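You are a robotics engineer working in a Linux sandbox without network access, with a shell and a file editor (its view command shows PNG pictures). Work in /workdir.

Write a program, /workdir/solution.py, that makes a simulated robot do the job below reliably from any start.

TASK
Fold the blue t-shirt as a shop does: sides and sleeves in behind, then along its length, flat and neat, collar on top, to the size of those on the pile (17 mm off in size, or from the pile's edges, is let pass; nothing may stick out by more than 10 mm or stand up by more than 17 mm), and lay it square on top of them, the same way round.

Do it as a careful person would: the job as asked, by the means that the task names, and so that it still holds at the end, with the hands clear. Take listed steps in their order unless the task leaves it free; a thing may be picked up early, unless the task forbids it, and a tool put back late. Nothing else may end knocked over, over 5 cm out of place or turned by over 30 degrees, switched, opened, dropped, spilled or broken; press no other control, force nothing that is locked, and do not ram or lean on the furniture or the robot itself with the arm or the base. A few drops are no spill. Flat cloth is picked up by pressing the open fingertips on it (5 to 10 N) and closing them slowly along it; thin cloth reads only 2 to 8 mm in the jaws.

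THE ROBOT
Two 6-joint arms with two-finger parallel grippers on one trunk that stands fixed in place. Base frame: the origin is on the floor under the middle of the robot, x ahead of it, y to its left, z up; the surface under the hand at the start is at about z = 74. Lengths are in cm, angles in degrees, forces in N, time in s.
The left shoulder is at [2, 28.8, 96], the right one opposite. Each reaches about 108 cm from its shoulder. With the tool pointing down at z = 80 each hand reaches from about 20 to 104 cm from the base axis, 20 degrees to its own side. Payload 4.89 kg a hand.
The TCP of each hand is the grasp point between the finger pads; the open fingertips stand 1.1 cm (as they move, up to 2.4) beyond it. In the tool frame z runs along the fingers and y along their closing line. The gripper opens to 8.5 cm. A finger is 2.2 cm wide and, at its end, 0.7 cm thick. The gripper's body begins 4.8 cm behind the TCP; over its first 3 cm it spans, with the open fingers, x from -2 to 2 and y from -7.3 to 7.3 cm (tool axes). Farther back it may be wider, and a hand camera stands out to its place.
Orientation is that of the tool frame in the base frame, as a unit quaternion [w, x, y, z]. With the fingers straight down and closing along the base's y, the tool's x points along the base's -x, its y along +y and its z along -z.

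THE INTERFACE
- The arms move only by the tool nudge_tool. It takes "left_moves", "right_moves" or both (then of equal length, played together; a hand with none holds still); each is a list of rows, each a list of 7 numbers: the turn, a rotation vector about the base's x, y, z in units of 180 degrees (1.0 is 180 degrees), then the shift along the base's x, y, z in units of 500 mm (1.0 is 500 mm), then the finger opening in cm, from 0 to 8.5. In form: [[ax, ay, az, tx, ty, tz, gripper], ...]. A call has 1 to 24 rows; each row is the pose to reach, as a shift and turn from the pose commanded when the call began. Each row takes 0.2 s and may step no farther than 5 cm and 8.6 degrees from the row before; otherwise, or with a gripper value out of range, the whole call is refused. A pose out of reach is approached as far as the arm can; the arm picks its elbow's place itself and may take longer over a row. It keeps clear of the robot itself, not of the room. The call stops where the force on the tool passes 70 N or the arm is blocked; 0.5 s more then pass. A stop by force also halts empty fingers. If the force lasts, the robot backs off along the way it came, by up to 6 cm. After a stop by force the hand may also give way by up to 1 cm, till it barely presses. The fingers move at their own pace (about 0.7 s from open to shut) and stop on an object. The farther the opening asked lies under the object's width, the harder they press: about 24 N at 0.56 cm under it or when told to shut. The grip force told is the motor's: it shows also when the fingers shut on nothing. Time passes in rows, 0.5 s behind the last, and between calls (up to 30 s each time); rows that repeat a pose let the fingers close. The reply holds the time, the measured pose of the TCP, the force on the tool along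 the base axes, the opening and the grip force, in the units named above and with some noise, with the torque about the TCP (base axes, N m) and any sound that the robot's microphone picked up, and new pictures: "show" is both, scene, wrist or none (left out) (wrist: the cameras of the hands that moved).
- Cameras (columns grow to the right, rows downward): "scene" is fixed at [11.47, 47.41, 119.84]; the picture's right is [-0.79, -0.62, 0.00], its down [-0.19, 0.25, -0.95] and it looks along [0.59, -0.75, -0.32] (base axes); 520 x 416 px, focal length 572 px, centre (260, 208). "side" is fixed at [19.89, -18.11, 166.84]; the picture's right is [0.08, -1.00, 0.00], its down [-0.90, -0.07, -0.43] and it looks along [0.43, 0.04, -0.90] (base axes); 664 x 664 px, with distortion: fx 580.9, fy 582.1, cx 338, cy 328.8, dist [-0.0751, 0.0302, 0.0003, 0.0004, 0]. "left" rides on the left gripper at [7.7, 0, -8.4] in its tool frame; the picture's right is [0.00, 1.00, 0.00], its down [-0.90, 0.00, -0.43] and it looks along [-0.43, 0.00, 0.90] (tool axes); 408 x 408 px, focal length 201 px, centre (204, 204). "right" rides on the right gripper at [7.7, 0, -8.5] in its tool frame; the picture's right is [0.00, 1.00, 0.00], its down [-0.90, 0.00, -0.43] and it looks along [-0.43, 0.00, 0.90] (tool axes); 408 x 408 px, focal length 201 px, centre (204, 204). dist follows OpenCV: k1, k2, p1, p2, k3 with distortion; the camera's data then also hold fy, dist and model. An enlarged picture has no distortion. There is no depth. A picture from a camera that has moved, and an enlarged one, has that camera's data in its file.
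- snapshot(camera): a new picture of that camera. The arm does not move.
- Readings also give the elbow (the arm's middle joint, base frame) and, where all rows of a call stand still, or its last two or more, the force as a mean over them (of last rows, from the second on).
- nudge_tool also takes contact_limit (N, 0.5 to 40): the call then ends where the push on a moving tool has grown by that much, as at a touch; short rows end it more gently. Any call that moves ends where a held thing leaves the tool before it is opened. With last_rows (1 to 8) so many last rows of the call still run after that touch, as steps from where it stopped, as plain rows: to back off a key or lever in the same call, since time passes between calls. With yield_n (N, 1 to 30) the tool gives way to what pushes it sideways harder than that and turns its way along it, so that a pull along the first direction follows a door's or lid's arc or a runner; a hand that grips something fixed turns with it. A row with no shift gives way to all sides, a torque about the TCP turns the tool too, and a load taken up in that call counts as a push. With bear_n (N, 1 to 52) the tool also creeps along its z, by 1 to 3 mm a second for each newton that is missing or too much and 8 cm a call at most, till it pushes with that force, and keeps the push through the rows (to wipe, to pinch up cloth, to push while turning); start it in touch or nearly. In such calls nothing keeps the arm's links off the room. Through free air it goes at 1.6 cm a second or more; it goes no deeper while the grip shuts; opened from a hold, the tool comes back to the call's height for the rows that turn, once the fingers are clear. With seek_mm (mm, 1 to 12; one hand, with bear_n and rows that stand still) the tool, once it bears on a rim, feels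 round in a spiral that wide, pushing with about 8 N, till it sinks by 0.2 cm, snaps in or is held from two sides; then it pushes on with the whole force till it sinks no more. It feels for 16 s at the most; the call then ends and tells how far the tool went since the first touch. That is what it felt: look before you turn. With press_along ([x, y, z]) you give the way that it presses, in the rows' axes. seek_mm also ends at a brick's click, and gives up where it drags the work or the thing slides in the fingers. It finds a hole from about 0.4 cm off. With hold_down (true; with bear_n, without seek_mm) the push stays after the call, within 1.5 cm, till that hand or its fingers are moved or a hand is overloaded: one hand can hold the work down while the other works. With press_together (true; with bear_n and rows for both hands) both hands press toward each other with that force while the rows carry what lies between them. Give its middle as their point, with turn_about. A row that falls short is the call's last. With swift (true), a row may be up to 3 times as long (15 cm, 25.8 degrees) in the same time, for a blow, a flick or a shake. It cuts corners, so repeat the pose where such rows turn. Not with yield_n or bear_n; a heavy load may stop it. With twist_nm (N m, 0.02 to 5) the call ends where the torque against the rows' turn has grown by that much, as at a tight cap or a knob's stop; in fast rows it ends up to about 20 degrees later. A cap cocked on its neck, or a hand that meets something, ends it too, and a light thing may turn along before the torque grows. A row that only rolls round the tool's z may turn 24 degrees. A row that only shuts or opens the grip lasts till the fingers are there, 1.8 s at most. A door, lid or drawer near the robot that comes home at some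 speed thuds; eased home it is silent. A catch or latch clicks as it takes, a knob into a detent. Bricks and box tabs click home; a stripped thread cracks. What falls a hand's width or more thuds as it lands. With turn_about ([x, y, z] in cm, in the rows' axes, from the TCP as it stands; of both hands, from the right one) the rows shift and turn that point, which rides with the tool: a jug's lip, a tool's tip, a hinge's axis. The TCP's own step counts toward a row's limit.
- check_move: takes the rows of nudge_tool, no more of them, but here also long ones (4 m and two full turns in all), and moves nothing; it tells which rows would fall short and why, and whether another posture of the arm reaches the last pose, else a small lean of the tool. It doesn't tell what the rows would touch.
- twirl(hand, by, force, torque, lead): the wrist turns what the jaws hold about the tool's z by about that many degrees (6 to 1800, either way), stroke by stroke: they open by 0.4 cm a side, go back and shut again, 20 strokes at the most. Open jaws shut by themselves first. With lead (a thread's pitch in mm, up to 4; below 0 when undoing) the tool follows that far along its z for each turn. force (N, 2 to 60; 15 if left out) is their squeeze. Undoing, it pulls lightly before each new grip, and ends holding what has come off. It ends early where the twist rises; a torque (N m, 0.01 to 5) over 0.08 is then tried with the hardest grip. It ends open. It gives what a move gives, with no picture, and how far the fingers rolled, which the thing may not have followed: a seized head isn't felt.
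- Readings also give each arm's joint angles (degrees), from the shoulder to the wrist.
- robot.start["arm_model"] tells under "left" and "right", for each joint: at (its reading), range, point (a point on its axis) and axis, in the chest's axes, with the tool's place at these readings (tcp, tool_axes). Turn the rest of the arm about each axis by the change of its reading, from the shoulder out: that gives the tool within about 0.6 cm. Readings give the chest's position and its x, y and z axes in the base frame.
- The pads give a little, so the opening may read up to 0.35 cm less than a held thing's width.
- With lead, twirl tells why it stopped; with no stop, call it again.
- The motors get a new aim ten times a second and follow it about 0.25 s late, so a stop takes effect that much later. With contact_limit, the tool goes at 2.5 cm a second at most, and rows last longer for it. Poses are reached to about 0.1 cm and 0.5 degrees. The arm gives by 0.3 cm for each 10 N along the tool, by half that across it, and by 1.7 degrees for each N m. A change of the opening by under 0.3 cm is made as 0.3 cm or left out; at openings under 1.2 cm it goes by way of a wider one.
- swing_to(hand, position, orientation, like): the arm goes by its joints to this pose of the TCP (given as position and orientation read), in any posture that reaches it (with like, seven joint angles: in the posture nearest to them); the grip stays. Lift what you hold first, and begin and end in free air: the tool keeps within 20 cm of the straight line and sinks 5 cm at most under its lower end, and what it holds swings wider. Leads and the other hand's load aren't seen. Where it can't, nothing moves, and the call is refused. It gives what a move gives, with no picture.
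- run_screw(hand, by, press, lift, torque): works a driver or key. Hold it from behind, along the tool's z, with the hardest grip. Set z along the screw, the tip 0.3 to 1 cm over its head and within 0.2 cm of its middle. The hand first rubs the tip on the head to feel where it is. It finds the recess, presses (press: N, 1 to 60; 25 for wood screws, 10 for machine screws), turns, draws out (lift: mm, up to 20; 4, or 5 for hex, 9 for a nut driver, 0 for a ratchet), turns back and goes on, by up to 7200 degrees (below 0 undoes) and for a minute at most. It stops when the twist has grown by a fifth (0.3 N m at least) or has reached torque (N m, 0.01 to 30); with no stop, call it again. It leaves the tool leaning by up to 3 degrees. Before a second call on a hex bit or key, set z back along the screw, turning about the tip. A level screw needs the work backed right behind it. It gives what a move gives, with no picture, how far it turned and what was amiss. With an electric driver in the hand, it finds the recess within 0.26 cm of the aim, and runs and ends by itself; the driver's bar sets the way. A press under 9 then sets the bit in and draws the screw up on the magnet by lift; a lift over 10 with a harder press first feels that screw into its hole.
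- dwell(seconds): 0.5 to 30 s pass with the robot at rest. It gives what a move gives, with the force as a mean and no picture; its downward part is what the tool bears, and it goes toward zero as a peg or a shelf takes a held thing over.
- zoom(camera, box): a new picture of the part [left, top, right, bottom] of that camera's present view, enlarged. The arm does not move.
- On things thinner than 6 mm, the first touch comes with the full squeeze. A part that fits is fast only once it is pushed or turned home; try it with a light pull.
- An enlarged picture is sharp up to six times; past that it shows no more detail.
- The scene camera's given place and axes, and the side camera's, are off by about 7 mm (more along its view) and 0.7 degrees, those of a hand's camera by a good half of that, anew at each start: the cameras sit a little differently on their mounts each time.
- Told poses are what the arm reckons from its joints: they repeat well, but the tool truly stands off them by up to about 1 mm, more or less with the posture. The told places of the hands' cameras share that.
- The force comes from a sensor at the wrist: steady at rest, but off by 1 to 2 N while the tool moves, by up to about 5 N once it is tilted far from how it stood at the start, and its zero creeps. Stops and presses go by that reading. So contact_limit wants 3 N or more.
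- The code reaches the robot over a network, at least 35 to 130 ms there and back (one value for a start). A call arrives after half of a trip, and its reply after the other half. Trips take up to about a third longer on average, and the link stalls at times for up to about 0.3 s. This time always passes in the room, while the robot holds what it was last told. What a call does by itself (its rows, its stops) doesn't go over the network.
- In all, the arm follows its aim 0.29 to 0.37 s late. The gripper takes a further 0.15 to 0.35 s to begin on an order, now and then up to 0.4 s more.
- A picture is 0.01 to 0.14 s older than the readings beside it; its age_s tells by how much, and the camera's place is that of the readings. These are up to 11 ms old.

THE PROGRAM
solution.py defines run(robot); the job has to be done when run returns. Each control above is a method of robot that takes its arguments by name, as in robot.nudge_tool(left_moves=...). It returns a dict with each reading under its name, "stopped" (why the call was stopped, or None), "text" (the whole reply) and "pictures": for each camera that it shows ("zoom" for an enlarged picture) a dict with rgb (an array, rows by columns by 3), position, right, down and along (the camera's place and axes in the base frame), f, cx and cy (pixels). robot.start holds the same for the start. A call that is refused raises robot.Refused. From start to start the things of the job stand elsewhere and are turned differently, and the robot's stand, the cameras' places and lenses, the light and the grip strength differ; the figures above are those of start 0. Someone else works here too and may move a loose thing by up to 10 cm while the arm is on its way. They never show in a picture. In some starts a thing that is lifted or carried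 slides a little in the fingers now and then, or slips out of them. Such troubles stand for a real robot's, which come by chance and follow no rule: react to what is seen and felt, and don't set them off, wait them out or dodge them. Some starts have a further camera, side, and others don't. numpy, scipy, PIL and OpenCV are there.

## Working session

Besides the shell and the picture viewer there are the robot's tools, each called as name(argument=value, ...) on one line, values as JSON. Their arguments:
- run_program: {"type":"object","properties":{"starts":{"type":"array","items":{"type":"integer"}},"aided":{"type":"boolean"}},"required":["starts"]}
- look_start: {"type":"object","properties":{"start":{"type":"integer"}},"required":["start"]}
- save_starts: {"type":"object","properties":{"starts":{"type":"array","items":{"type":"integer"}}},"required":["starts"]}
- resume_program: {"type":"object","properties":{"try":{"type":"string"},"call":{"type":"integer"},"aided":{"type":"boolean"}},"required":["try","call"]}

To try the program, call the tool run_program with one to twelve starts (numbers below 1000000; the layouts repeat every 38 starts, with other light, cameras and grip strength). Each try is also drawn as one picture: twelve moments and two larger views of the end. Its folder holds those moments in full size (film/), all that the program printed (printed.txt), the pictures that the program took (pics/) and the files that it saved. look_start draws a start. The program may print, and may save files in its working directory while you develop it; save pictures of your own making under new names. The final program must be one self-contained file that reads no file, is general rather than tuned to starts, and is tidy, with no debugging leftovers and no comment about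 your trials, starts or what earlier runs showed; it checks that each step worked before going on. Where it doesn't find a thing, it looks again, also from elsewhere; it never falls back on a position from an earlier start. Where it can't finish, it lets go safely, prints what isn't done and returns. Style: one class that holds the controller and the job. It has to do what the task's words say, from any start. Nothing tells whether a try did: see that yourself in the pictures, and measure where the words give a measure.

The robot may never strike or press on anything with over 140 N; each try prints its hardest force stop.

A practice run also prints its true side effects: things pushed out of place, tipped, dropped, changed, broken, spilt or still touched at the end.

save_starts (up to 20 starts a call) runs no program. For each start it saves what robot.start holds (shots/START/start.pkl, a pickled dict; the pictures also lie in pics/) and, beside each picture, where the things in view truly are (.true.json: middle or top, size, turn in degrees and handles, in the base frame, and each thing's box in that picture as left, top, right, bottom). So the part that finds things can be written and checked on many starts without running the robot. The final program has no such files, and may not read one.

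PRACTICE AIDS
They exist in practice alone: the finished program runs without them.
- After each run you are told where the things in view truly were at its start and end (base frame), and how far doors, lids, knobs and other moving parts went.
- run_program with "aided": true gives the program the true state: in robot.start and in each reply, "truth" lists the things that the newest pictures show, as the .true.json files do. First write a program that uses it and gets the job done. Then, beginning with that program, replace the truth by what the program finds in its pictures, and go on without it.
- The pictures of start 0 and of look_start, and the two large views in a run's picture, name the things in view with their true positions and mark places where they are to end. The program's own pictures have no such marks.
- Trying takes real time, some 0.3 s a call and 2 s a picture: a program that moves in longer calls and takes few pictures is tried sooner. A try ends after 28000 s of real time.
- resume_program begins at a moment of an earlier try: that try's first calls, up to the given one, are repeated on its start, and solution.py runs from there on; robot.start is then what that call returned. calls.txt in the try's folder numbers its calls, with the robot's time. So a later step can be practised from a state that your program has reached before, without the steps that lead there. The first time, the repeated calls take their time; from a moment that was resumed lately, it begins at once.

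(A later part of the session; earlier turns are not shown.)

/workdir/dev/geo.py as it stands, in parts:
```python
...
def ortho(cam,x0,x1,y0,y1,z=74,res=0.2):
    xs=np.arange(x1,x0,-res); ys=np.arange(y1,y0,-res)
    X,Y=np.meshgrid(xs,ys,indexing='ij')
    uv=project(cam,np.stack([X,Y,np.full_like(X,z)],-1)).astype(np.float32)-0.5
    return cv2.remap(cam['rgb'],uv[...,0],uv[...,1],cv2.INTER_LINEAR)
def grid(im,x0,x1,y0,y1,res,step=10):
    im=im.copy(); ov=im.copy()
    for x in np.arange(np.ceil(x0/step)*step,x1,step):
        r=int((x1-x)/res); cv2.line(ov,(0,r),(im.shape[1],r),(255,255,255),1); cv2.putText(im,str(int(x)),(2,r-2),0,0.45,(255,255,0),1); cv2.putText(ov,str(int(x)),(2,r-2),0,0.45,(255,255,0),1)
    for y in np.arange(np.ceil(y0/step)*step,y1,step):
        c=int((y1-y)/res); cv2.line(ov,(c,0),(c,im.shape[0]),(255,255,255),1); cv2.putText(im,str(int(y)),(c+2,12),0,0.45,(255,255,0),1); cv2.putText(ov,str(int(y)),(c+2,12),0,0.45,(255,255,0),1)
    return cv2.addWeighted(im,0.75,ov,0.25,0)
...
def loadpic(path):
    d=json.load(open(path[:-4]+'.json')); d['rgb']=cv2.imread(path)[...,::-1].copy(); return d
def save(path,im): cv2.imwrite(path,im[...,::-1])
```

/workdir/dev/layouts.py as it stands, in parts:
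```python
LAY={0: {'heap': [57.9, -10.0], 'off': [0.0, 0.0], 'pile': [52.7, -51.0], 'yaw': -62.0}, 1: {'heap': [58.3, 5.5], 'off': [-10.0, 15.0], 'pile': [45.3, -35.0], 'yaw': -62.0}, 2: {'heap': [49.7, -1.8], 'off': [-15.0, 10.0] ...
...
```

```bash
cd /workdir; ls dev out runs; cat dev/base.py; cat dev/layouts.py | head -80
```

```text
dev:
base.py
e1.py
e2.py
e3.py
e4.py
e5.py
geo.py
layouts.py
mont.py
ov2.py
overview.py
t1.py
t2.py
top.py

out:
a.png
b.png
c.png
ov0.png
ov1.png

runs:
003_start0
004_start0
004_start1
004_start13
005_start11
005_start12
005_start13
005_start17
005_start2
005_start20
005_start29
005_start30
005_start31
005_start33
005_start35
005_start4
006_start2
007_start2
008_start2
import time, math, pickle
import numpy as np, cv2
from scipy.spatial.transform import Rotation as Rot
HANDS=('left','right')
DOWN=Rot.from_quat([0,1,0,0])
def unit(v): v=np.array(v,float); return v/np.linalg.norm(v)
def dirv(a): return np.array([np.cos(np.radians(a)),np.sin(np.radians(a)),0])
def ang(v): return np.degrees(np.arctan2(v[1],v[0]))
def at(p,z): return np.array([p[0],p[1],z],float)
Z=np.array([0,0,1.])
def down(yaw=0.0,tilt=0,toward=0):
    """fingers point toward the heading `toward` by tilt degrees"""
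    r=Rot.from_euler('z',yaw,degrees=True)*DOWN
    return Rot.from_rotvec(np.radians(tilt)*dirv(toward-90))*r
LOG=open('log.txt','w')
def say(*a): print(*a,file=LOG,flush=True)
def shirt(rep):
    L=[t for t in rep.get('truth') or [] if t['name']=='blue t-shirt']; return L[0] if L else None
class B:
    def __init__(s,robot):
        s.r=robot; s.last=robot.start; s.t0=time.time(); s.n=0
        s.pos={};s.rot={};s.grip={}
        for h in HANDS:
            s.sync(h); s.grip[h]=min(8.5,s.last[h+'_grip_width'])
            if s.last[h+'_grasp_force']>2: s.grip[h]=0.0
    def sync(s,h):
        s.pos[h]=np.array(s.last[h+'_position'],float); q=s.last[h+'_orientation']; s.rot[h]=Rot.from_quat([q[1],q[2],q[3],q[0]])
    def log(s,tag,hands=HANDS):
        L=s.last
        say(f"[{s.n}] {tag} t={L['time']:.1f}", *[f"| {h[0]} {np.round(L[h+'_position'],1).tolist()} F{L[h+'_contact_force']} w{L[h+'_grip_width']} g{L[h+'_grasp_force']}" for h in hands])
        x=[l for l in L['text'].split('\n') if not l.startswith(('left_','right_','chest','time','left joints','right joints'))]
        if x: say('    !',x)
        t=shirt(L)
        if t: say('    T',t['own_corners'],t['neck'],t['top_z'],t['lies_open'])
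    def rows(s,seq,tag='',**kw):
        n=max(len(v) for v in seq.values())
        for i in range(0,n,24):
            args={}
            for h,v in seq.items():
                v=(v+[v[-1]]*n)[:n][i:i+24]
                args[h+'_moves']=[[*((R*s.rot[h].inv()).as_rotvec()/np.pi).tolist(),*((np.asarray(p)-s.pos[h])/50).tolist(),float(g)] for p,R,g in v]
                s.pos[h],s.rot[h],s.grip[h]=np.array(v[-1][0],float),v[-1][1],v[-1][2]
            k=dict(kw)
            if i+24<n: k.pop('show',None)
            s.last=s.r.nudge_tool(**args,**k); s.n+=1; s.log(tag,list(seq))
            for h in seq:
                if s.last['stopped'] or 'bear_n' in kw or 'contact_limit' in kw or np.linalg.norm(s.pos[h]-s.last[h+'_position'])>0.8: s.sync(h)
            if s.last['stopped']: return
    def move(s,tag='',step=4.5,turn=8,hold=0,**kw):
        W={h:kw.pop(h) for h in HANDS if h in kw}
        W={h:(w if isinstance(w,list) else [w]) for h,w in W.items()}
        m=max(len(w) for w in W.values())
        seq={h:[] for h in W}; cur={h:(s.pos[h],s.rot[h],s.grip[h]) for h in W}
        for k in range(m):
            nxt={}
            for h,w in W.items():
                p,R,g=w[min(k,len(w)-1)]
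                nxt[h]=(cur[h][0] if p is None else np.array(p,float),cur[h][1] if R is None else R,cur[h][2] if g is None else g)
            n=max(max(1,math.ceil(np.linalg.norm(nxt[h][0]-cur[h][0])/step),math.ceil(np.degrees((nxt[h][1]*cur[h][1].inv()).magnitude())/turn)) for h in W)
            for h in W:
                rv=(nxt[h][1]*cur[h][1].inv()).as_rotvec()
                for i in range(1,n+1):
                    seq[h].append((cur[h][0]+(nxt[h][0]-cur[h][0])*i/n,Rot.from_rotvec(rv*i/n)*cur[h][1],nxt[h][2]))
            cur=nxt
        for h in W: seq[h]+= [seq[h][-1]]*hold
        s.rows(seq,tag,**kw)
    def pinch(s,hands=HANDS,f=7,**kw):
        s.rows({h:[(s.pos[h],s.rot[h],g) for g in [s.grip[h]]*2+[0,0,0]] for h in hands},'pinch',bear_n=f,**kw)
    def snap(s,cam):
        r=s.r.snapshot(camera=cam); s.n+=1
        return r['pictures'][cam]
    def ok(s,**T):
        a={h+'_moves':[[*((R*s.rot[h].inv()).as_rotvec()/np.pi).tolist(),*((np.asarray(p)-s.pos[h])/50).tolist(),float(g)]] for h,(p,R,g) in T.items()}
        t=s.r.check_move(**a)['text']; return 'every row is in reach' in t
LAY={0: {'heap': [57.9, -10.0], 'off': [0.0, 0.0], 'pile': [52.7, -51.0], 'yaw': -62.0}, 1: {'heap': [58.3, 5.5], 'off': [-10.0, 15.0], 'pile': [45.3, -35.0], 'yaw': -62.0}, 2: {'heap': [49.7, -1.8], 'off': [-15.0, 10.0], 'pile': [54.2, -45.6], 'yaw': -88.0}, 3: {'heap': [51.6, -2.3], 'off': [-10.0, 15.0], 'pile': [60.1, -28.1], 'yaw': -75.0}, 4: {'heap': [62.0, -0.9], 'off': [0.0, 10.0], 'pile': [68.4, -33.5], 'yaw': -67.0}, 5: {'heap': [65.4, 5.4], 'off': [0.0, 15.0], 'pile': [56.5, -28.9], 'yaw': -57.0}, 6: {'heap': [48.7, -19.6], 'off': [-15.0, -5.0], 'pile': [39.2, -47.7], 'yaw': -94.0}, 7: {'heap': [60.7, 3.8], 'off': [-5.0, 15.0], 'pile': [59.3, -25.7], 'yaw': -93.0},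 8: {'heap': [53.1, 9.3], 'off': [-10.0, 15.0], 'pile': [44.8, -30.7], 'yaw': -116.0}, 9: {'heap': [78.4, -12.8], 'off': [15.0, 5.0], 'pile': [74.0, -38.9], 'yaw': -73.0}, 10: {'heap': [72.5, -12.2], 'off': [5.0, 5.0], 'pile': [68.7, -34.6], 'yaw': -77.0}, 11: {'heap': [54.3, -4.7], 'off': [-10.0, 5.0], 'pile': [48.8, -45.7], 'yaw': -75.0}, 12: {'heap': [55.1, 1.4], 'off': [-10.0, 10.0], 'pile': [52.2, -37.1], 'yaw': -56.0}, 13: {'heap': [57.0, 1.3], 'off': [0.0, 10.0], 'pile': [67.6, -42.6], 'yaw': -59.0}, 14: {'heap': [59.8, -10.4], 'off': [0.0, 0.0], 'pile': [51.8, -51.2], 'yaw': -111.0}, 15: {'heap': [46.3, -2.1], 'off': [-15.0, 15.0], 'pile': [37.2, -33.1], 'yaw': -69.0}, 16: {'heap': [39.0, -0.3], 'off': [-15.0, 10.0], 'pile': [53.5, -40.9], 'yaw': -118.0}, 17: {'heap': [54.4, 1.3], 'off': [-10.0, 10.0], 'pile': [45.5, -46.1], 'yaw': -104.0}, 18: {'heap': [73.0, 2.4], 'off': [10.0, 10.0], 'pile': [69.1, -28.7], 'yaw': -119.0}, 19: {'heap': [59.5, 5.4], 'off': [-5.0, 15.0], 'pile': [44.9, -25.0], 'yaw': -81.0}, 20: {'heap': [55.6, -7.6], 'off': [-10.0, 10.0], 'pile': [47.4, -38.4], 'yaw': -101.0}, 21: {'heap': [65.0, -35.5], 'off': [5.0, -25.0], 'pile': [58.1, -71.7], 'yaw': -114.0}, 22: {'heap': [59.1, 0.0], 'off': [-5.0, 15.0], 'pile': [50.8, -35.8], 'yaw': -115.0}, 23: {'heap': [75.7, -2.8], 'off': [15.0, 15.0], 'pile': [78.0, -35.7], 'yaw': -112.0}, 24: {'heap': [67.9, 7.1], 'off': [0.0, 15.0], 'pile': [61.6, -30.9], 'yaw': -119.0}, 25: {'heap': [48.2, 2.5], 'off': [-10.0, 15.0], 'pile': [47.2, -33.3], 'yaw': -69.0}, 26: {'heap': [71.4, -4.6], 'off': [5.0, 5.0], 'pile': [68.4, -38.9], 'yaw': -91.0}, 27: {'heap': [66.2, -15.7], 'off': [10.0, 0.0], 'pile': [67.7, -53.5], 'yaw': -58.0}, 28: {'heap': [71.8, -6.9], 'off': [10.0, 10.0], 'pile': [77.0, -39.2], 'yaw': -111.0},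 29: {'heap': [57.2, -6.5], 'off': [-5.0, 5.0], 'pile': [45.6, -44.4], 'yaw': -75.0}, 30: {'heap': [57.7, -11.0], 'off': [-10.0, 5.0], 'pile': [55.1, -45.8], 'yaw': -121.0}, 31: {'heap': [64.8, -7.1], 'off': [0.0, 10.0], 'pile': [64.8, -38.3], 'yaw': -83.0}, 32: {'heap': [48.9, -23.3], 'off': [-15.0, -5.0], 'pile': [46.4, -48.9], 'yaw': -89.0}, 33: {'heap': [55.3, 1.3], 'off': [-10.0, 10.0], 'pile': [52.5, -30.7], 'yaw': -72.0}, 34: {'heap': [64.2, -0.4], 'off': [0.0, 15.0], 'pile': [62.0, -27.6], 'yaw': -75.0}, 35: {'heap': [65.0, -8.0], 'off': [0.0, 10.0], 'pile': [56.3, -36.0], 'yaw': -74.0}, 36: {'heap': [61.4, -6.9], 'off': [0.0, 10.0], 'pile': [52.8, -42.7], 'yaw': -68.0}, 37: {'heap': [76.6, 6.8], 'off': [15.0, 15.0], 'pile': [69.5, -39.7], 'yaw': -74.0}}
def layout(robot):
    t=[t for t in robot.start['truth'] if t['name']=='blue t-shirt'][0]
    s=min(LAY,key=lambda s:np.hypot(LAY[s]['heap'][0]-t['centre'][0],LAY[s]['heap'][1]-t['centre'][1]))
    return s,LAY[s]
def shirt(rep):
    return [t for t in rep['truth'] if t['name']=='blue t-shirt'][0]
```

```bash
cd /workdir; cat dev/e3.py; echo ------; cat dev/e4.py; echo ------; cat dev/e5.py; echo -----; cat dev/geo.py; cat dev/top.py; cat dev/mont.py
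```

```text
def unit(v): v=np.array(v,float); return v/np.linalg.norm(v)
def dirv(a): return np.array([np.cos(np.radians(a)),np.sin(np.radians(a)),0])
def ang(v): return np.degrees(np.arctan2(v[1],v[0]))
def at(p,z): return np.array([p[0],p[1],z],float)
def pinch(b,mode,w,hands=HANDS):
    if mode==0: gs=[w,w*0.7,1.4,0,0]
    elif mode==1: gs=[w,w,0,0,0]
    else: gs=[w,w]+list(np.linspace(w,1.3,6))[1:]+[0,0,0,0]
    b.rows({h:[(b.pos[h]+[0,0,-0.01*i*(mode==2)],b.rot[h],g) for i,g in enumerate(gs)] for h in hands},'pinch',bear_n=7)
def lay(b,start,d,travel,L,zend=77.5,step=4):
    """hands' middle from start (hanging clear) along d"""
    mid=(b.pos['left']+b.pos['right'])/2
    pts=[at(start,74+L+1.5),at(start+d*9,74+L-3),at(start+d*(travel-9),74+9),at(start+d*travel,zend)]
    b.move('lay',step=step,**{h:[(p+(b.pos[h]-mid)*[1,1,0],None,None) for p in pts] for h in HANDS})
def look(b,c):
    b.move('look',left=((c[0]-4,c[1],116),down(0),8.5),right=((c[0]-10,c[1]-35,110),down(0),8.5),show='both')
def run(robot):
    b=B(robot); s,Ly=layout(robot); off=np.array(Ly['off']+[0.])
    var=[2,4,11,12,13,17,20,29,30,31,33,35].index(s)
    t=shirt(robot.start); c=np.array(t['centre']); n=np.array(t['neck'])-c; ad=ang(n)
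    def H(u,v,z): return at(c+u*dirv(ad)+v*dirv(ad+90),z)
    print('variant',var,ad)
    Bp=[(-7,-8.3),(-3.5,-8.3)][var%2]; mode=var%3
    b.move('above',left=[(H(11.3,2.8,84),down(ad-180),4.0),(H(11.3,2.8,76.7),None,None)],right=[(H(*Bp,84),down(ad),4.0),(H(*Bp,76.7),None,None)])
    pinch(b,mode,4)
    d=[24,20.5][var%2]
    st=off+[84,-2,0]
    pl,pr=b.pos['left'].copy(),b.pos['right'].copy()
    b.move('lift',left=[(pl+[0,0,10],None,None),(at(st+[0,d/2,0],119),down(-90),None)],right=[(pr+[0,0,10],None,None),(at(st-[0,d/2,0],119),down(90),None)])
    lay(b,st,dirv(180),44,40)
    b.move('open',left=(None,None,4),right=(None,None,4),hold=1)
    b.move('up',left=(b.pos['left']+[0,0,10],None,None),right=(b.pos['right']+[0,0,10],None,None))
    look(b,off+[60,-2,0])
    if var==0:
        z=robot.zoom(camera='left',box=[0,0,408,408]); print(z['text'],{k:(v.shape if k=='rgb' else v) for k,v in z['pictures']['zoom'].items()})
        z=robot.zoom(camera='left',box=[104,0,304,260]); print({k:(v.shape if k=='rgb' else v) for k,v in z['pictures']['zoom'].items()})
    t=shirt(b.last); cr,cl=np.array(t['own_corners'][:2]); e=unit(at(cl-cr,0)); a=ang(e); inw=dirv(a+90)
    gl=cl-1.5*e+0.8*inw; gr=cr+1.5*e+0.8*inw
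    b.move('above',left=[(at(gl,84),down(a-180),3.5),(at(gl,76.7),None,None)],right=[(at(gr,84),down(a),3.5),(at(gr,76.7),None,None)],show='wrist')
    pinch(b,mode,3.5)
    pl,pr=b.pos['left'].copy(),b.pos['right'].copy(); d0=np.linalg.norm(pl-pr)
    m=(pl+pr)/2
    b.move('lift',left=(pl+[-8,0,20],None,None),right=(pr+[-8,0,20],None,None))
    b.move('stretch',left=(b.pos['left']+e*4,None,None),right=(b.pos['right']-e*4,None,None),step=0.4,contact_limit=3,show='both')
    d=np.linalg.norm(b.pos['left']-b.pos['right'])-0.7; print('span',d0,d)
    kind=var//4
    a2=[90,0,180][kind]; dv=[dirv(180),dirv(90),dirv(-90)][kind]
    st=off+[[84,-2,0],[60,-24,0],[60,20,0]][kind]
    m=(b.pos['left']+b.pos['right'])/2
    W={h:[] for h in HANDS}
    for f,z in ((0.25,120),(0.5,122),(0.75,122),(1,122)):
        aa=a+(a2-a)*f; p=at(m+(st-m)*f,z)
        W['left'].append((p+dirv(aa)*d/2,down(aa-180),None)); W['right'].append((p-dirv(aa)*d/2,down(aa),None))
    b.move('carry',hold=3,show='scene',**W); b.snap('side')
    lay(b,st,dv,45,42)
    b.move('open',left=(None,None,3),right=(None,None,3),hold=1)
    b.move('up',left=(b.pos['left']+dv*2+[0,0,12],None,None),right=(b.pos['right']+dv*2+[0,0,12],None,None))
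    m=(b.pos['left']+b.pos['right'])/2
    b.move('away',left=((m[0],m[1]+14,105),down(-45),None),right=((m[0],m[1]-14,105),down(45),None))
    look(b,off+[60,-2,0]); b.snap('side')
------
def sidefold(b,yf,sgn,pts):
    """pts: hand -> (x, edge y); sgn: +1 if the flap moves toward +y"""
    G={h:np.array([x,y+sgn*0.7,76.7]) for h,(x,y) in pts.items()}
    b.move('above',**{h:[(G[h]+[0,0,8],down(0),3.0),(G[h],None,None)] for h in G})
    b.pinch(show='wrist')
    seq={}
    for h,(x,y) in pts.items():
        r=abs(y-yf)-2.2; p0=b.pos[h]; seq[h]=[]
        for a in np.linspace(0,np.pi,11)[1:]:
            f=(1-np.cos(a))/2
            yy=p0[1]+(yf+sgn*(r-0.5)-p0[1])*f
            seq[h].append((np.array([x,yy,76.6+1.2*f+0.8*r*np.sin(a)]),b.rot[h],0))
    b.rows(seq,'fold',show='both')
    b.move('open',**{h:(None,None,2.0) for h in G})
    b.move('up',**{h:[(b.pos[h]+[0,sgn*1.5,2],None,None),(b.pos[h]+[0,sgn*2,12],None,None)] for h in G},show='scene')
def run(robot):
    b=B(robot)
    b.move('ready',left=((47,0,92),down(0),3),right=((24,-8,92),down(0),3))
    sidefold(b,-0.1,1,{'left':(47.7,-11.3),'right':(21.6,-6.1)})
    b.move('look',left=((40,9,108),down(0),8.5),right=((24,-12,100),None,None),show='wrist')
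    b.move('ready',left=((48,24,92),down(0),3),right=((24,20,92),down(0),3))
    sidefold(b,18.3,-1,{'left':(48.7,27.6),'right':(22.2,24.3)})
    b.move('look',left=((40,9,108),down(0),8.5),right=((24,-12,100),None,None),show='both')
------
def run(robot):
    b=B(robot); yc=9.1
    G={'left':np.array([20.4,yc+6.8,76.8]),'right':np.array([20.4,yc-6.8,76.8])}; Y={'left':-90,'right':90}
    b.move('above',**{h:[(G[h]+[4,0,12],down(Y[h]),3.0)] for h in G})
    for tl in range(0,40,5):
        sh=np.array([2.4*np.sin(np.radians(tl)),0,-2.4*(1-np.cos(np.radians(tl)))])
        if b.ok(**{h:(G[h]+sh+[-0.3,0,-0.3],down(Y[h],tl,180),3.0) for h in G}): break
    say('tilt',tl)
    b.move('above',**{h:[(G[h]+sh+[0,0,6],down(Y[h],tl,180),None),(G[h]+sh+[0,0,1.5*np.sin(np.radians(tl))],None,None)] for h in G})
    b.pinch(show='wrist')
    seq={}
    for h in G:
        p0=b.pos[h]; seq[h]=[]
        for a in np.linspace(0,np.pi,17)[1:]:
            f=(1-np.cos(a))/2
            seq[h].append((np.array([p0[0]+(58.3-p0[0])*f,p0[1],76.6+1.8*f+14*np.sin(a)]),down(Y[h],tl*(1-f),180),0))
    b.rows(seq,'fold',show='both')
    b.move('open',**{h:(None,None,2.0) for h in G})
    b.move('up',**{h:[(b.pos[h]+[1.5,0,2],None,None),(b.pos[h]+[2,0,12],None,None)] for h in G})
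    b.move('look',left=((44,14,105),down(0),8.5),right=((61,-6,92),None,4.5),show='both')
    b.move('away',left=((42,34,100),down(-60,30,-60),8.5),right=[((61.4,yc,86),None,4.5),((61.4,yc,77.2),None,4.5)])
    b.pinch(['right'],f=9,show='wrist')
    p0=b.pos['right'].copy()
    b.move('lift',step=3,right=[(p0+[-3,0,10],None,None),(p0+[-10,0,19],None,None),(p0+[-18,0,30],None,None)],left=(None,None,None),show='both')
    c=np.array([54.2,-45.6,0]); d=dirv(2); near=c-d*11.45
    b.move('carry',right=[((44,-18,107),down(0),None),(at(near+d*0.5,107),down(-88),None)],left=((45,-5,100),down(-90,40,-90),None),hold=3,show='both')
    seq=[(at(near+d*0.5,z),b.rot['right'],0) for z in (105,103,101.5)]
    for a in np.linspace(np.pi/2,0.07,12)[1:]:
        seq.append((at(near+d*(0.5+20*np.cos(a)),78.2+2.45+20.5*np.sin(a)),b.rot['right'],0))
    b.rows({'right':seq,'left':[(b.pos['left'],b.rot['left'],8.5)]},'lay',show='both')
    b.move('open',right=(None,None,2.5))
    p0=b.pos['right']
    b.move('up',right=[(p0+d*1.5+[0,0,2],None,None),(p0+d*2+[0,0,12],None,None),((50,-43,105),down(0),8.5)],left=(None,None,None),show='both')
-----
import numpy as np, cv2, pickle, json, glob
def project(cam,P):
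    P=np.asarray(P,float)-np.asarray(cam['position'])
    z=P@np.asarray(cam['along']); x=P@np.asarray(cam['right'])/z; y=P@np.asarray(cam['down'])/z
    if cam.get('dist') is not None:
        k1,k2,p1,p2,k3=cam['dist']; r2=x*x+y*y; g=1+k1*r2+k2*r2**2+k3*r2**3
        x,y=x*g+2*p1*x*y+p2*(r2+2*x*x), y*g+p1*(r2+2*y*y)+2*p2*x*y
    u=cam['cx']+cam['f']*x; v=cam['cy']+cam.get('fy',cam['f'])*y
    u=np.where(z>0,u,-1e4)
    return np.stack([u,v],-1)
def ortho(cam,x0,x1,y0,y1,z=74,res=0.2):
    xs=np.arange(x1,x0,-res); ys=np.arange(y1,y0,-res)
    X,Y=np.meshgrid(xs,ys,indexing='ij')
    uv=project(cam,np.stack([X,Y,np.full_like(X,z)],-1)).astype(np.float32)-0.5
    return cv2.remap(cam['rgb'],uv[...,0],uv[...,1],cv2.INTER_LINEAR)
def grid(im,x0,x1,y0,y1,res,step=10):
    im=im.copy(); ov=im.copy()
    for x in np.arange(np.ceil(x0/step)*step,x1,step):
        r=int((x1-x)/res); cv2.line(ov,(0,r),(im.shape[1],r),(255,255,255),1); cv2.putText(im,str(int(x)),(2,r-2),0,0.45,(255,255,0),1); cv2.putText(ov,str(int(x)),(2,r-2),0,0.45,(255,255,0),1)
    for y in np.arange(np.ceil(y0/step)*step,y1,step):
        c=int((y1-y)/res); cv2.line(ov,(c,0),(c,im.shape[0]),(255,255,255),1); cv2.putText(im,str(int(y)),(c+2,12),0,0.45,(255,255,0),1); cv2.putText(ov,str(int(y)),(c+2,12),0,0.45,(255,255,0),1)
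    return cv2.addWeighted(im,0.75,ov,0.25,0)
def start(s): return pickle.load(open(f'/workdir/shots/{s}/start.pkl','rb'))
def truth(s):
    things={}
    for f in glob.glob(f'/workdir/shots/{s}/pics/*.true.json'):
        for t in json.load(open(f))['things']: things[t['name']]=t
    return things
def loadpic(path):
    d=json.load(open(path[:-4]+'.json')); d['rgb']=cv2.imread(path)[...,::-1].copy(); return d
def save(path,im): cv2.imwrite(path,im[...,::-1])
import sys; sys.path.insert(0,'/workdir/dev')
from geo import *
# usage: top.py out x0 x1 y0 y1 z res cols files
a=sys.argv; b=list(map(float,a[2:6])); z=float(a[6]); res=float(a[7]); cols=int(a[8]); ims=[]
for f in a[9:]:
    im=grid(ortho(loadpic(f),*b,z=z,res=res),*b,res,5); cv2.putText(im,f.split('/')[1][-11:]+' '+f.split('/')[-1][:-4],(30,im.shape[0]-6),0,0.45,(255,255,0),1); ims.append(im)
while len(ims)%cols: ims.append(0*ims[0])
save(a[1],np.vstack([np.hstack(ims[i:i+cols]) for i in range(0,len(ims),cols)]))
import sys,cv2,numpy as np,glob,os
# usage: mont.py out cols size files...
out,cols,size=sys.argv[1],int(sys.argv[2]),int(sys.argv[3]); fs=sys.argv[4:]
ims=[]
for f in fs:
    a=cv2.imread(f); k=size/max(a.shape[:2]); a=cv2.resize(a,None,fx=k,fy=k,interpolation=cv2.INTER_AREA if k<1 else cv2.INTER_CUBIC)
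    cv2.putText(a,os.path.basename(f)[:-4],(4,16),0,0.55,(0,255,255),1,cv2.LINE_AA); ims.append(a)
H=max(a.shape[0] for a in ims); W=max(a.shape[1] for a in ims)
ims=[np.pad(a,((0,H-a.shape[0]),(0,W-a.shape[1]),(0,0))) for a in ims]
while len(ims)%cols: ims.append(np.zeros_like(ims[0]))
cv2.imwrite(out,np.vstack([np.hstack(ims[i:i+cols]) for i in range(0,len(ims),cols)]))
```

```bash
cd /workdir; ls runs/008_start2/pics; cat runs/008_start2/log.txt | cut -c1-260; python dev/mont.py out/a.png 4 400 $(ls runs/008_start2/pics/*.png | tail -n 22 | head -16)
```

```text
050_left.json
050_left.png
050_right.json
050_right.png
050_scene.json
050_scene.png
057_left.json
057_left.png
057_right.json
057_right.png
058_left.json
058_left.png
058_right.json
058_right.png
058_scene.json
058_scene.png
061_left.json
061_left.png
061_right.json
061_right.png
061_scene.json
061_scene.png
063_right.json
063_right.png
064_left.json
064_left.png
064_right.json
064_right.png
064_scene.json
064_scene.png
066_left.json
066_left.png
066_right.json
066_right.png
066_scene.json
066_scene.png
067_left.json
067_left.png
067_right.json
067_right.png
067_scene.json
067_scene.png
069_left.json
069_left.png
069_right.json
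069_right.png
069_scene.json
069_scene.png
[1] above t=91.2 | l [24.5, 15.9, 88.8] F[0.6, -0.3, 0.4] w2.99 g0.1 | r [24.4, 2.2, 88.8] F[0.5, -0.2, -0.2] w3.02 g0.0
    T [[21.0, 5.5, 75.5], [21.1, 14.1, 74.7], [47.6, 15.7, 77.0], [46.9, 5.0, 76.3]] [63.5, 9.2, 74.2] 78.7 0.56
tilt 10
[2] above t=93.3 | l [20.8, 15.9, 77.1] F[-0.7, 0.6, 3.7] w2.99 g0.0 | r [20.8, 2.3, 77.2] F[0.0, 0.1, 1.3] w3.02 g0.0
    T [[21.1, 5.3, 75.5], [21.1, 14.0, 74.3], [47.6, 15.7, 77.1], [46.9, 5.1, 76.3]] [63.5, 9.2, 74.2] 78.7 0.56
[3] pinch t=96.2 | l [20.8, 15.8, 76.8] F[1.0, 1.8, 7.1] w0.22 g28.2 | r [20.8, 2.3, 76.8] F[2.0, -0.3, 5.7] w0.0 g21.2
    T [[19.7, 5.4, 75.4], [20.1, 13.8, 74.2], [46.7, 15.8, 77.1], [45.9, 5.0, 76.4]] [62.5, 9.0, 74.2] 78.8 0.56
[4] fold t=100.2 | l [58.2, 15.9, 78.2] F[-0.5, -0.1, 1.1] w0.22 g27.6 | r [58.3, 2.3, 78.2] F[-0.2, -0.1, 0.5] w0.0 g21.0
    T [[42.7, 16.5, 78.3], [58.8, 13.3, 75.8], [48.8, 15.3, 76.0], [46.0, 5.3, 76.2]] [62.5, 8.9, 74.2] 79.0 0.32
[5] open t=101.8 | l [58.2, 15.9, 78.2] F[-0.2, 0.0, 0.4] w2.02 g0.0 | r [58.3, 2.3, 78.2] F[0.1, -0.1, 0.0] w2.02 g0.1
    T [[42.3, 16.6, 78.1], [58.1, 13.9, 77.1], [48.6, 15.3, 76.1], [45.9, 5.3, 76.2]] [62.5, 8.9, 74.2] 78.8 0.32
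[6] up t=103.3 | l [60.2, 15.9, 90.2] F[0.0, 0.0, 0.3] w2.02 g0.1 | r [60.2, 2.3, 90.2] F[-0.3, -0.2, -0.4] w2.02 g0.1
    T [[42.3, 16.6, 78.1], [58.1, 13.9, 77.2], [48.6, 15.3, 76.1], [45.9, 5.3, 76.2]] [62.6, 8.9, 74.2] 78.8 0.32
[7] look t=106.6 | l [44.0, 14.1, 104.8] F[0.0, 0.0, 0.3] w8.53 g0.0 | r [60.9, -6.0, 91.8] F[-0.1, 0.2, 0.4] w4.46 g0.1
    T [[42.3, 16.6, 78.1], [58.1, 13.9, 77.2], [48.6, 15.3, 76.1], [45.9, 5.3, 76.2]] [62.6, 8.9, 74.2] 78.8 0.32
[8] away t=109.5 | l [41.9, 34.1, 99.8] F[0.0, -0.6, 1.5] w8.53 g0.2 | r [61.3, 9.1, 77.0] F[-0.1, 0.1, 0.7] w4.46 g0.1
    T [[42.3, 16.6, 78.1], [58.1, 13.9, 77.2], [48.6, 15.3, 76.1], [45.9, 5.3, 76.2]] [62.6, 8.9, 74.2] 78.8 0.32
[9] pinch t=111.9 | r [61.4, 9.1, 76.5] F[-2.7, 0.3, 10.0] w0.25 g27.4
    T [[43.1, 16.4, 78.1], [58.9, 13.7, 77.0], [49.6, 15.3, 76.1], [47.2, 5.3, 76.2]] [61.4, 9.0, 74.4] 78.8 0.32
[10] lift t=115.2 | l [42.0, 34.1, 99.8] F[-0.1, -0.4, 1.6] w8.53 g0.0 | r [43.3, 9.1, 106.0] F[0.2, 0.3, -0.6] w0.25 g27.5
    T [[41.9, 17.2, 74.6], [42.2, 24.0, 74.2], [48.4, 17.2, 82.9], [40.1, 5.2, 83.0]] [43.3, 9.0, 103.9] 104.9 0.15
[11] carry t=120.7 | l [45.0, -5.0, 99.8] F[0.3, 0.8, 1.2] w8.53 g0.1 | r [43.2, -46.0, 106.5] F[-0.3, 0.4, -0.5] w0.25 g27.8
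    T [[47.2, -27.0, 74.8], [51.6, -21.7, 75.6], [46.4, -50.3, 81.2], [36.0, -41.3, 82.4]] [43.2, -45.6, 104.3] 105.4 0.23
[12] carry t=121.9 | l [45.0, -5.0, 99.8] F[0.4, 0.6, 1.4] w8.53 g0.0 | r [43.2, -46.0, 106.5] F[-0.3, 0.5, -0.4] w0.25 g28.1
    T [[47.2, -27.0, 74.8], [52.1, -21.8, 75.4], [44.2, -51.5, 81.3], [36.1, -41.4, 82.3]] [43.2, -45.6, 104.3] 105.4 0.26
[13] lay t=125.4 | r [63.2, -45.3, 81.6] F[-0.3, 0.0, 0.3] w0.25 g27.3 | l [44.9, -4.9, 99.8] F[0.5, 1.2, 1.7] w8.53 g0.1
    T [[47.2, -27.0, 74.8], [52.1, -21.8, 75.5], [43.5, -52.8, 78.7], [40.9, -44.1, 81.2]] [63.2, -44.9, 79.5] 83.6 0.36
[14] open t=127.0 | r [63.2, -45.3, 81.6] F[0.1, -0.1, 0.3] w2.52 g0.0
    T [[47.2, -27.0, 74.8], [52.1, -21.8, 75.5], [43.5, -52.8, 78.7], [40.7, -44.3, 81.0]] [62.3, -44.8, 79.9] 83.6 0.36
[15] up t=130.8 | l [44.9, -5.0, 99.8] F[0.4, 0.8, 1.4] w8.53 g0.1 | r [49.9, -43.1, 104.5] F[-0.1, -0.5, 0.0] w8.53 g0.1
    T [[47.2, -27.0, 74.8], [52.1, -21.8, 75.5], [43.5, -52.8, 78.7], [40.7, -44.2, 81.0]] [63.3, -44.8, 80.1] 83.6 0.36
```

View /workdir/out/a.png

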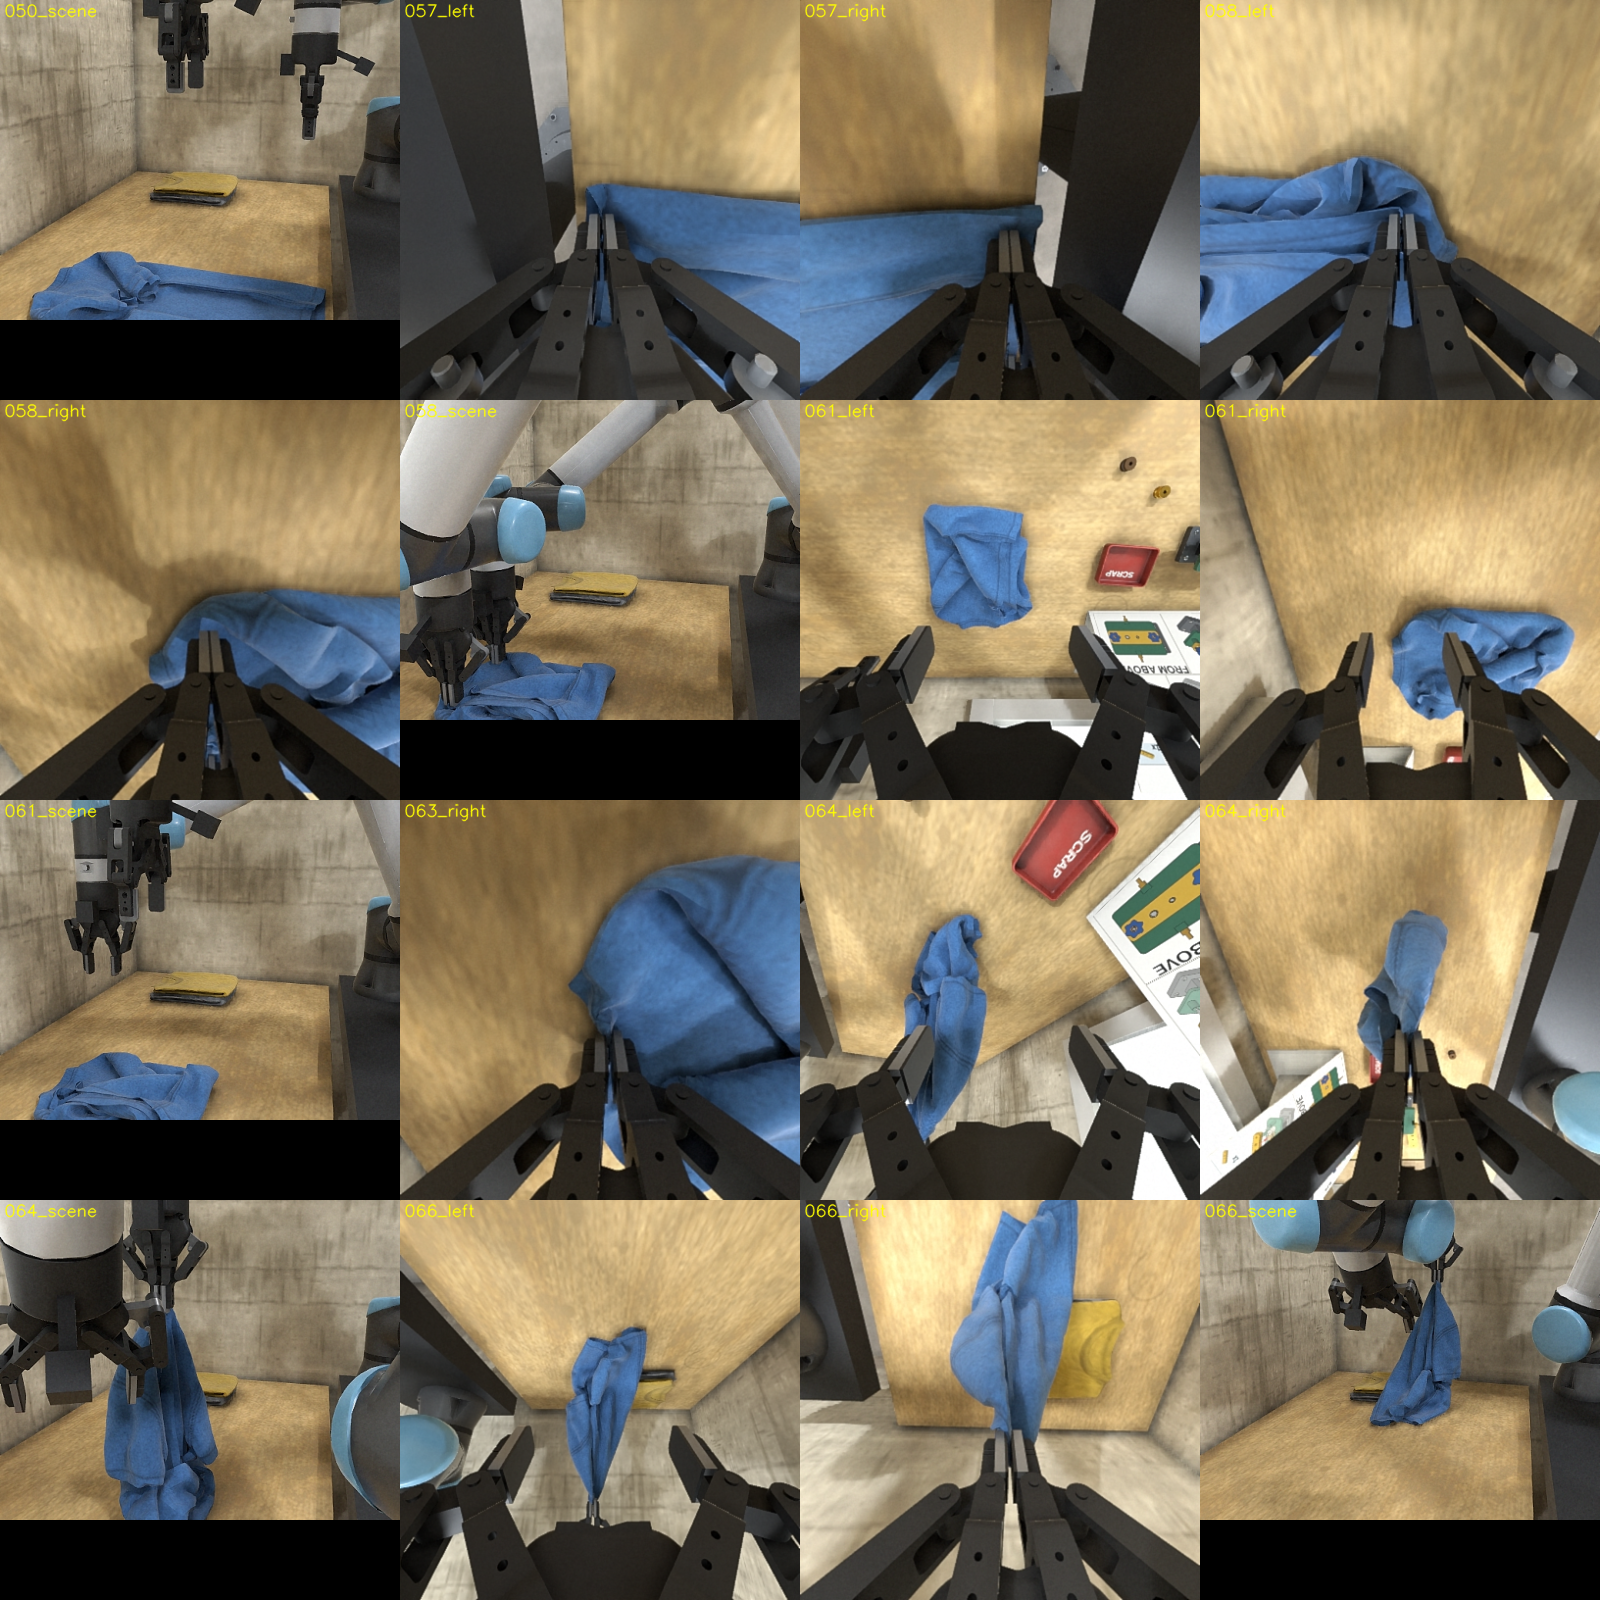

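View /workdir/start0/pics/000_side.png

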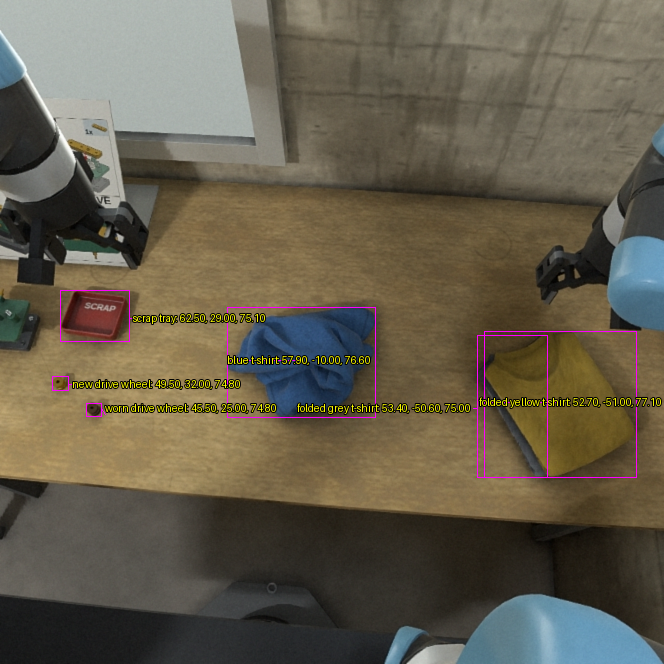

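```bash
cd /workdir; for s in 2 4 11 12; do ls runs/005_start$s/pics | grep png | tr '\n' ' '; echo; done; cat runs/005_start4/log.txt | cut -c1-230 | tail -32
```

```text
000_left.png 000_right.png 000_scene.png 000_side.png 009_left.png 009_right.png 009_scene.png 010_zoom.png 011_zoom.png 012_left.png 012_right.png 016_left.png 016_right.png 016_scene.png 017_scene.png 018_side.png 024_left.png 024_right.png 024_scene.png 025_side.png 
000_left.png 000_right.png 000_scene.png 000_side.png 009_left.png 009_right.png 009_scene.png 010_left.png 010_right.png 014_left.png 014_right.png 014_scene.png 015_scene.png 016_side.png 022_left.png 022_right.png 022_scene.png 023_side.png 
000_left.png 000_right.png 000_scene.png 000_side.png 009_left.png 009_right.png 009_scene.png 010_left.png 010_right.png 014_left.png 014_right.png 014_scene.png 015_scene.png 016_side.png 022_left.png 022_right.png 022_scene.png 023_side.png 
000_left.png 000_right.png 000_scene.png 000_side.png 009_left.png 009_right.png 009_scene.png 010_left.png 010_right.png 014_left.png 014_right.png 014_scene.png 015_scene.png 016_side.png 022_left.png 022_right.png 022_scene.png 023_side.png cat: runs/005_start4/log.txt: No such file or directory
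```

```bash
cd /workdir; python - <<'E'
import sys; sys.path.insert(0,'dev')
from geo import *
from layouts import LAY
ims=[]
for k in (0,1):
  for s,fs in ((2,('009','024')),(4,('009','022')),(11,('009','022')),(12,('009','022'))):
    ox,oy=LAY[s]['off']; b=(30+ox,92+ox,-30+oy,26+oy)
    ims.append(grid(ortho(loadpic(f'runs/005_start{s}/pics/{fs[k]}_left.png'),*b,z=74.5,res=0.15),*b,0.15,10)[:410,:370])
save('out/a.png',np.vstack([np.hstack(ims[:4]),np.hstack(ims[4:])]))
E
python dev/mont.py out/b.png 4 400 runs/005_start2/pics/017_scene.png runs/005_start{4,11,12}/pics/015_scene.png runs/005_start2/pics/018_side.png runs/005_start{4,11,12}/pics/016_side.png
```

```text
(no output)
```

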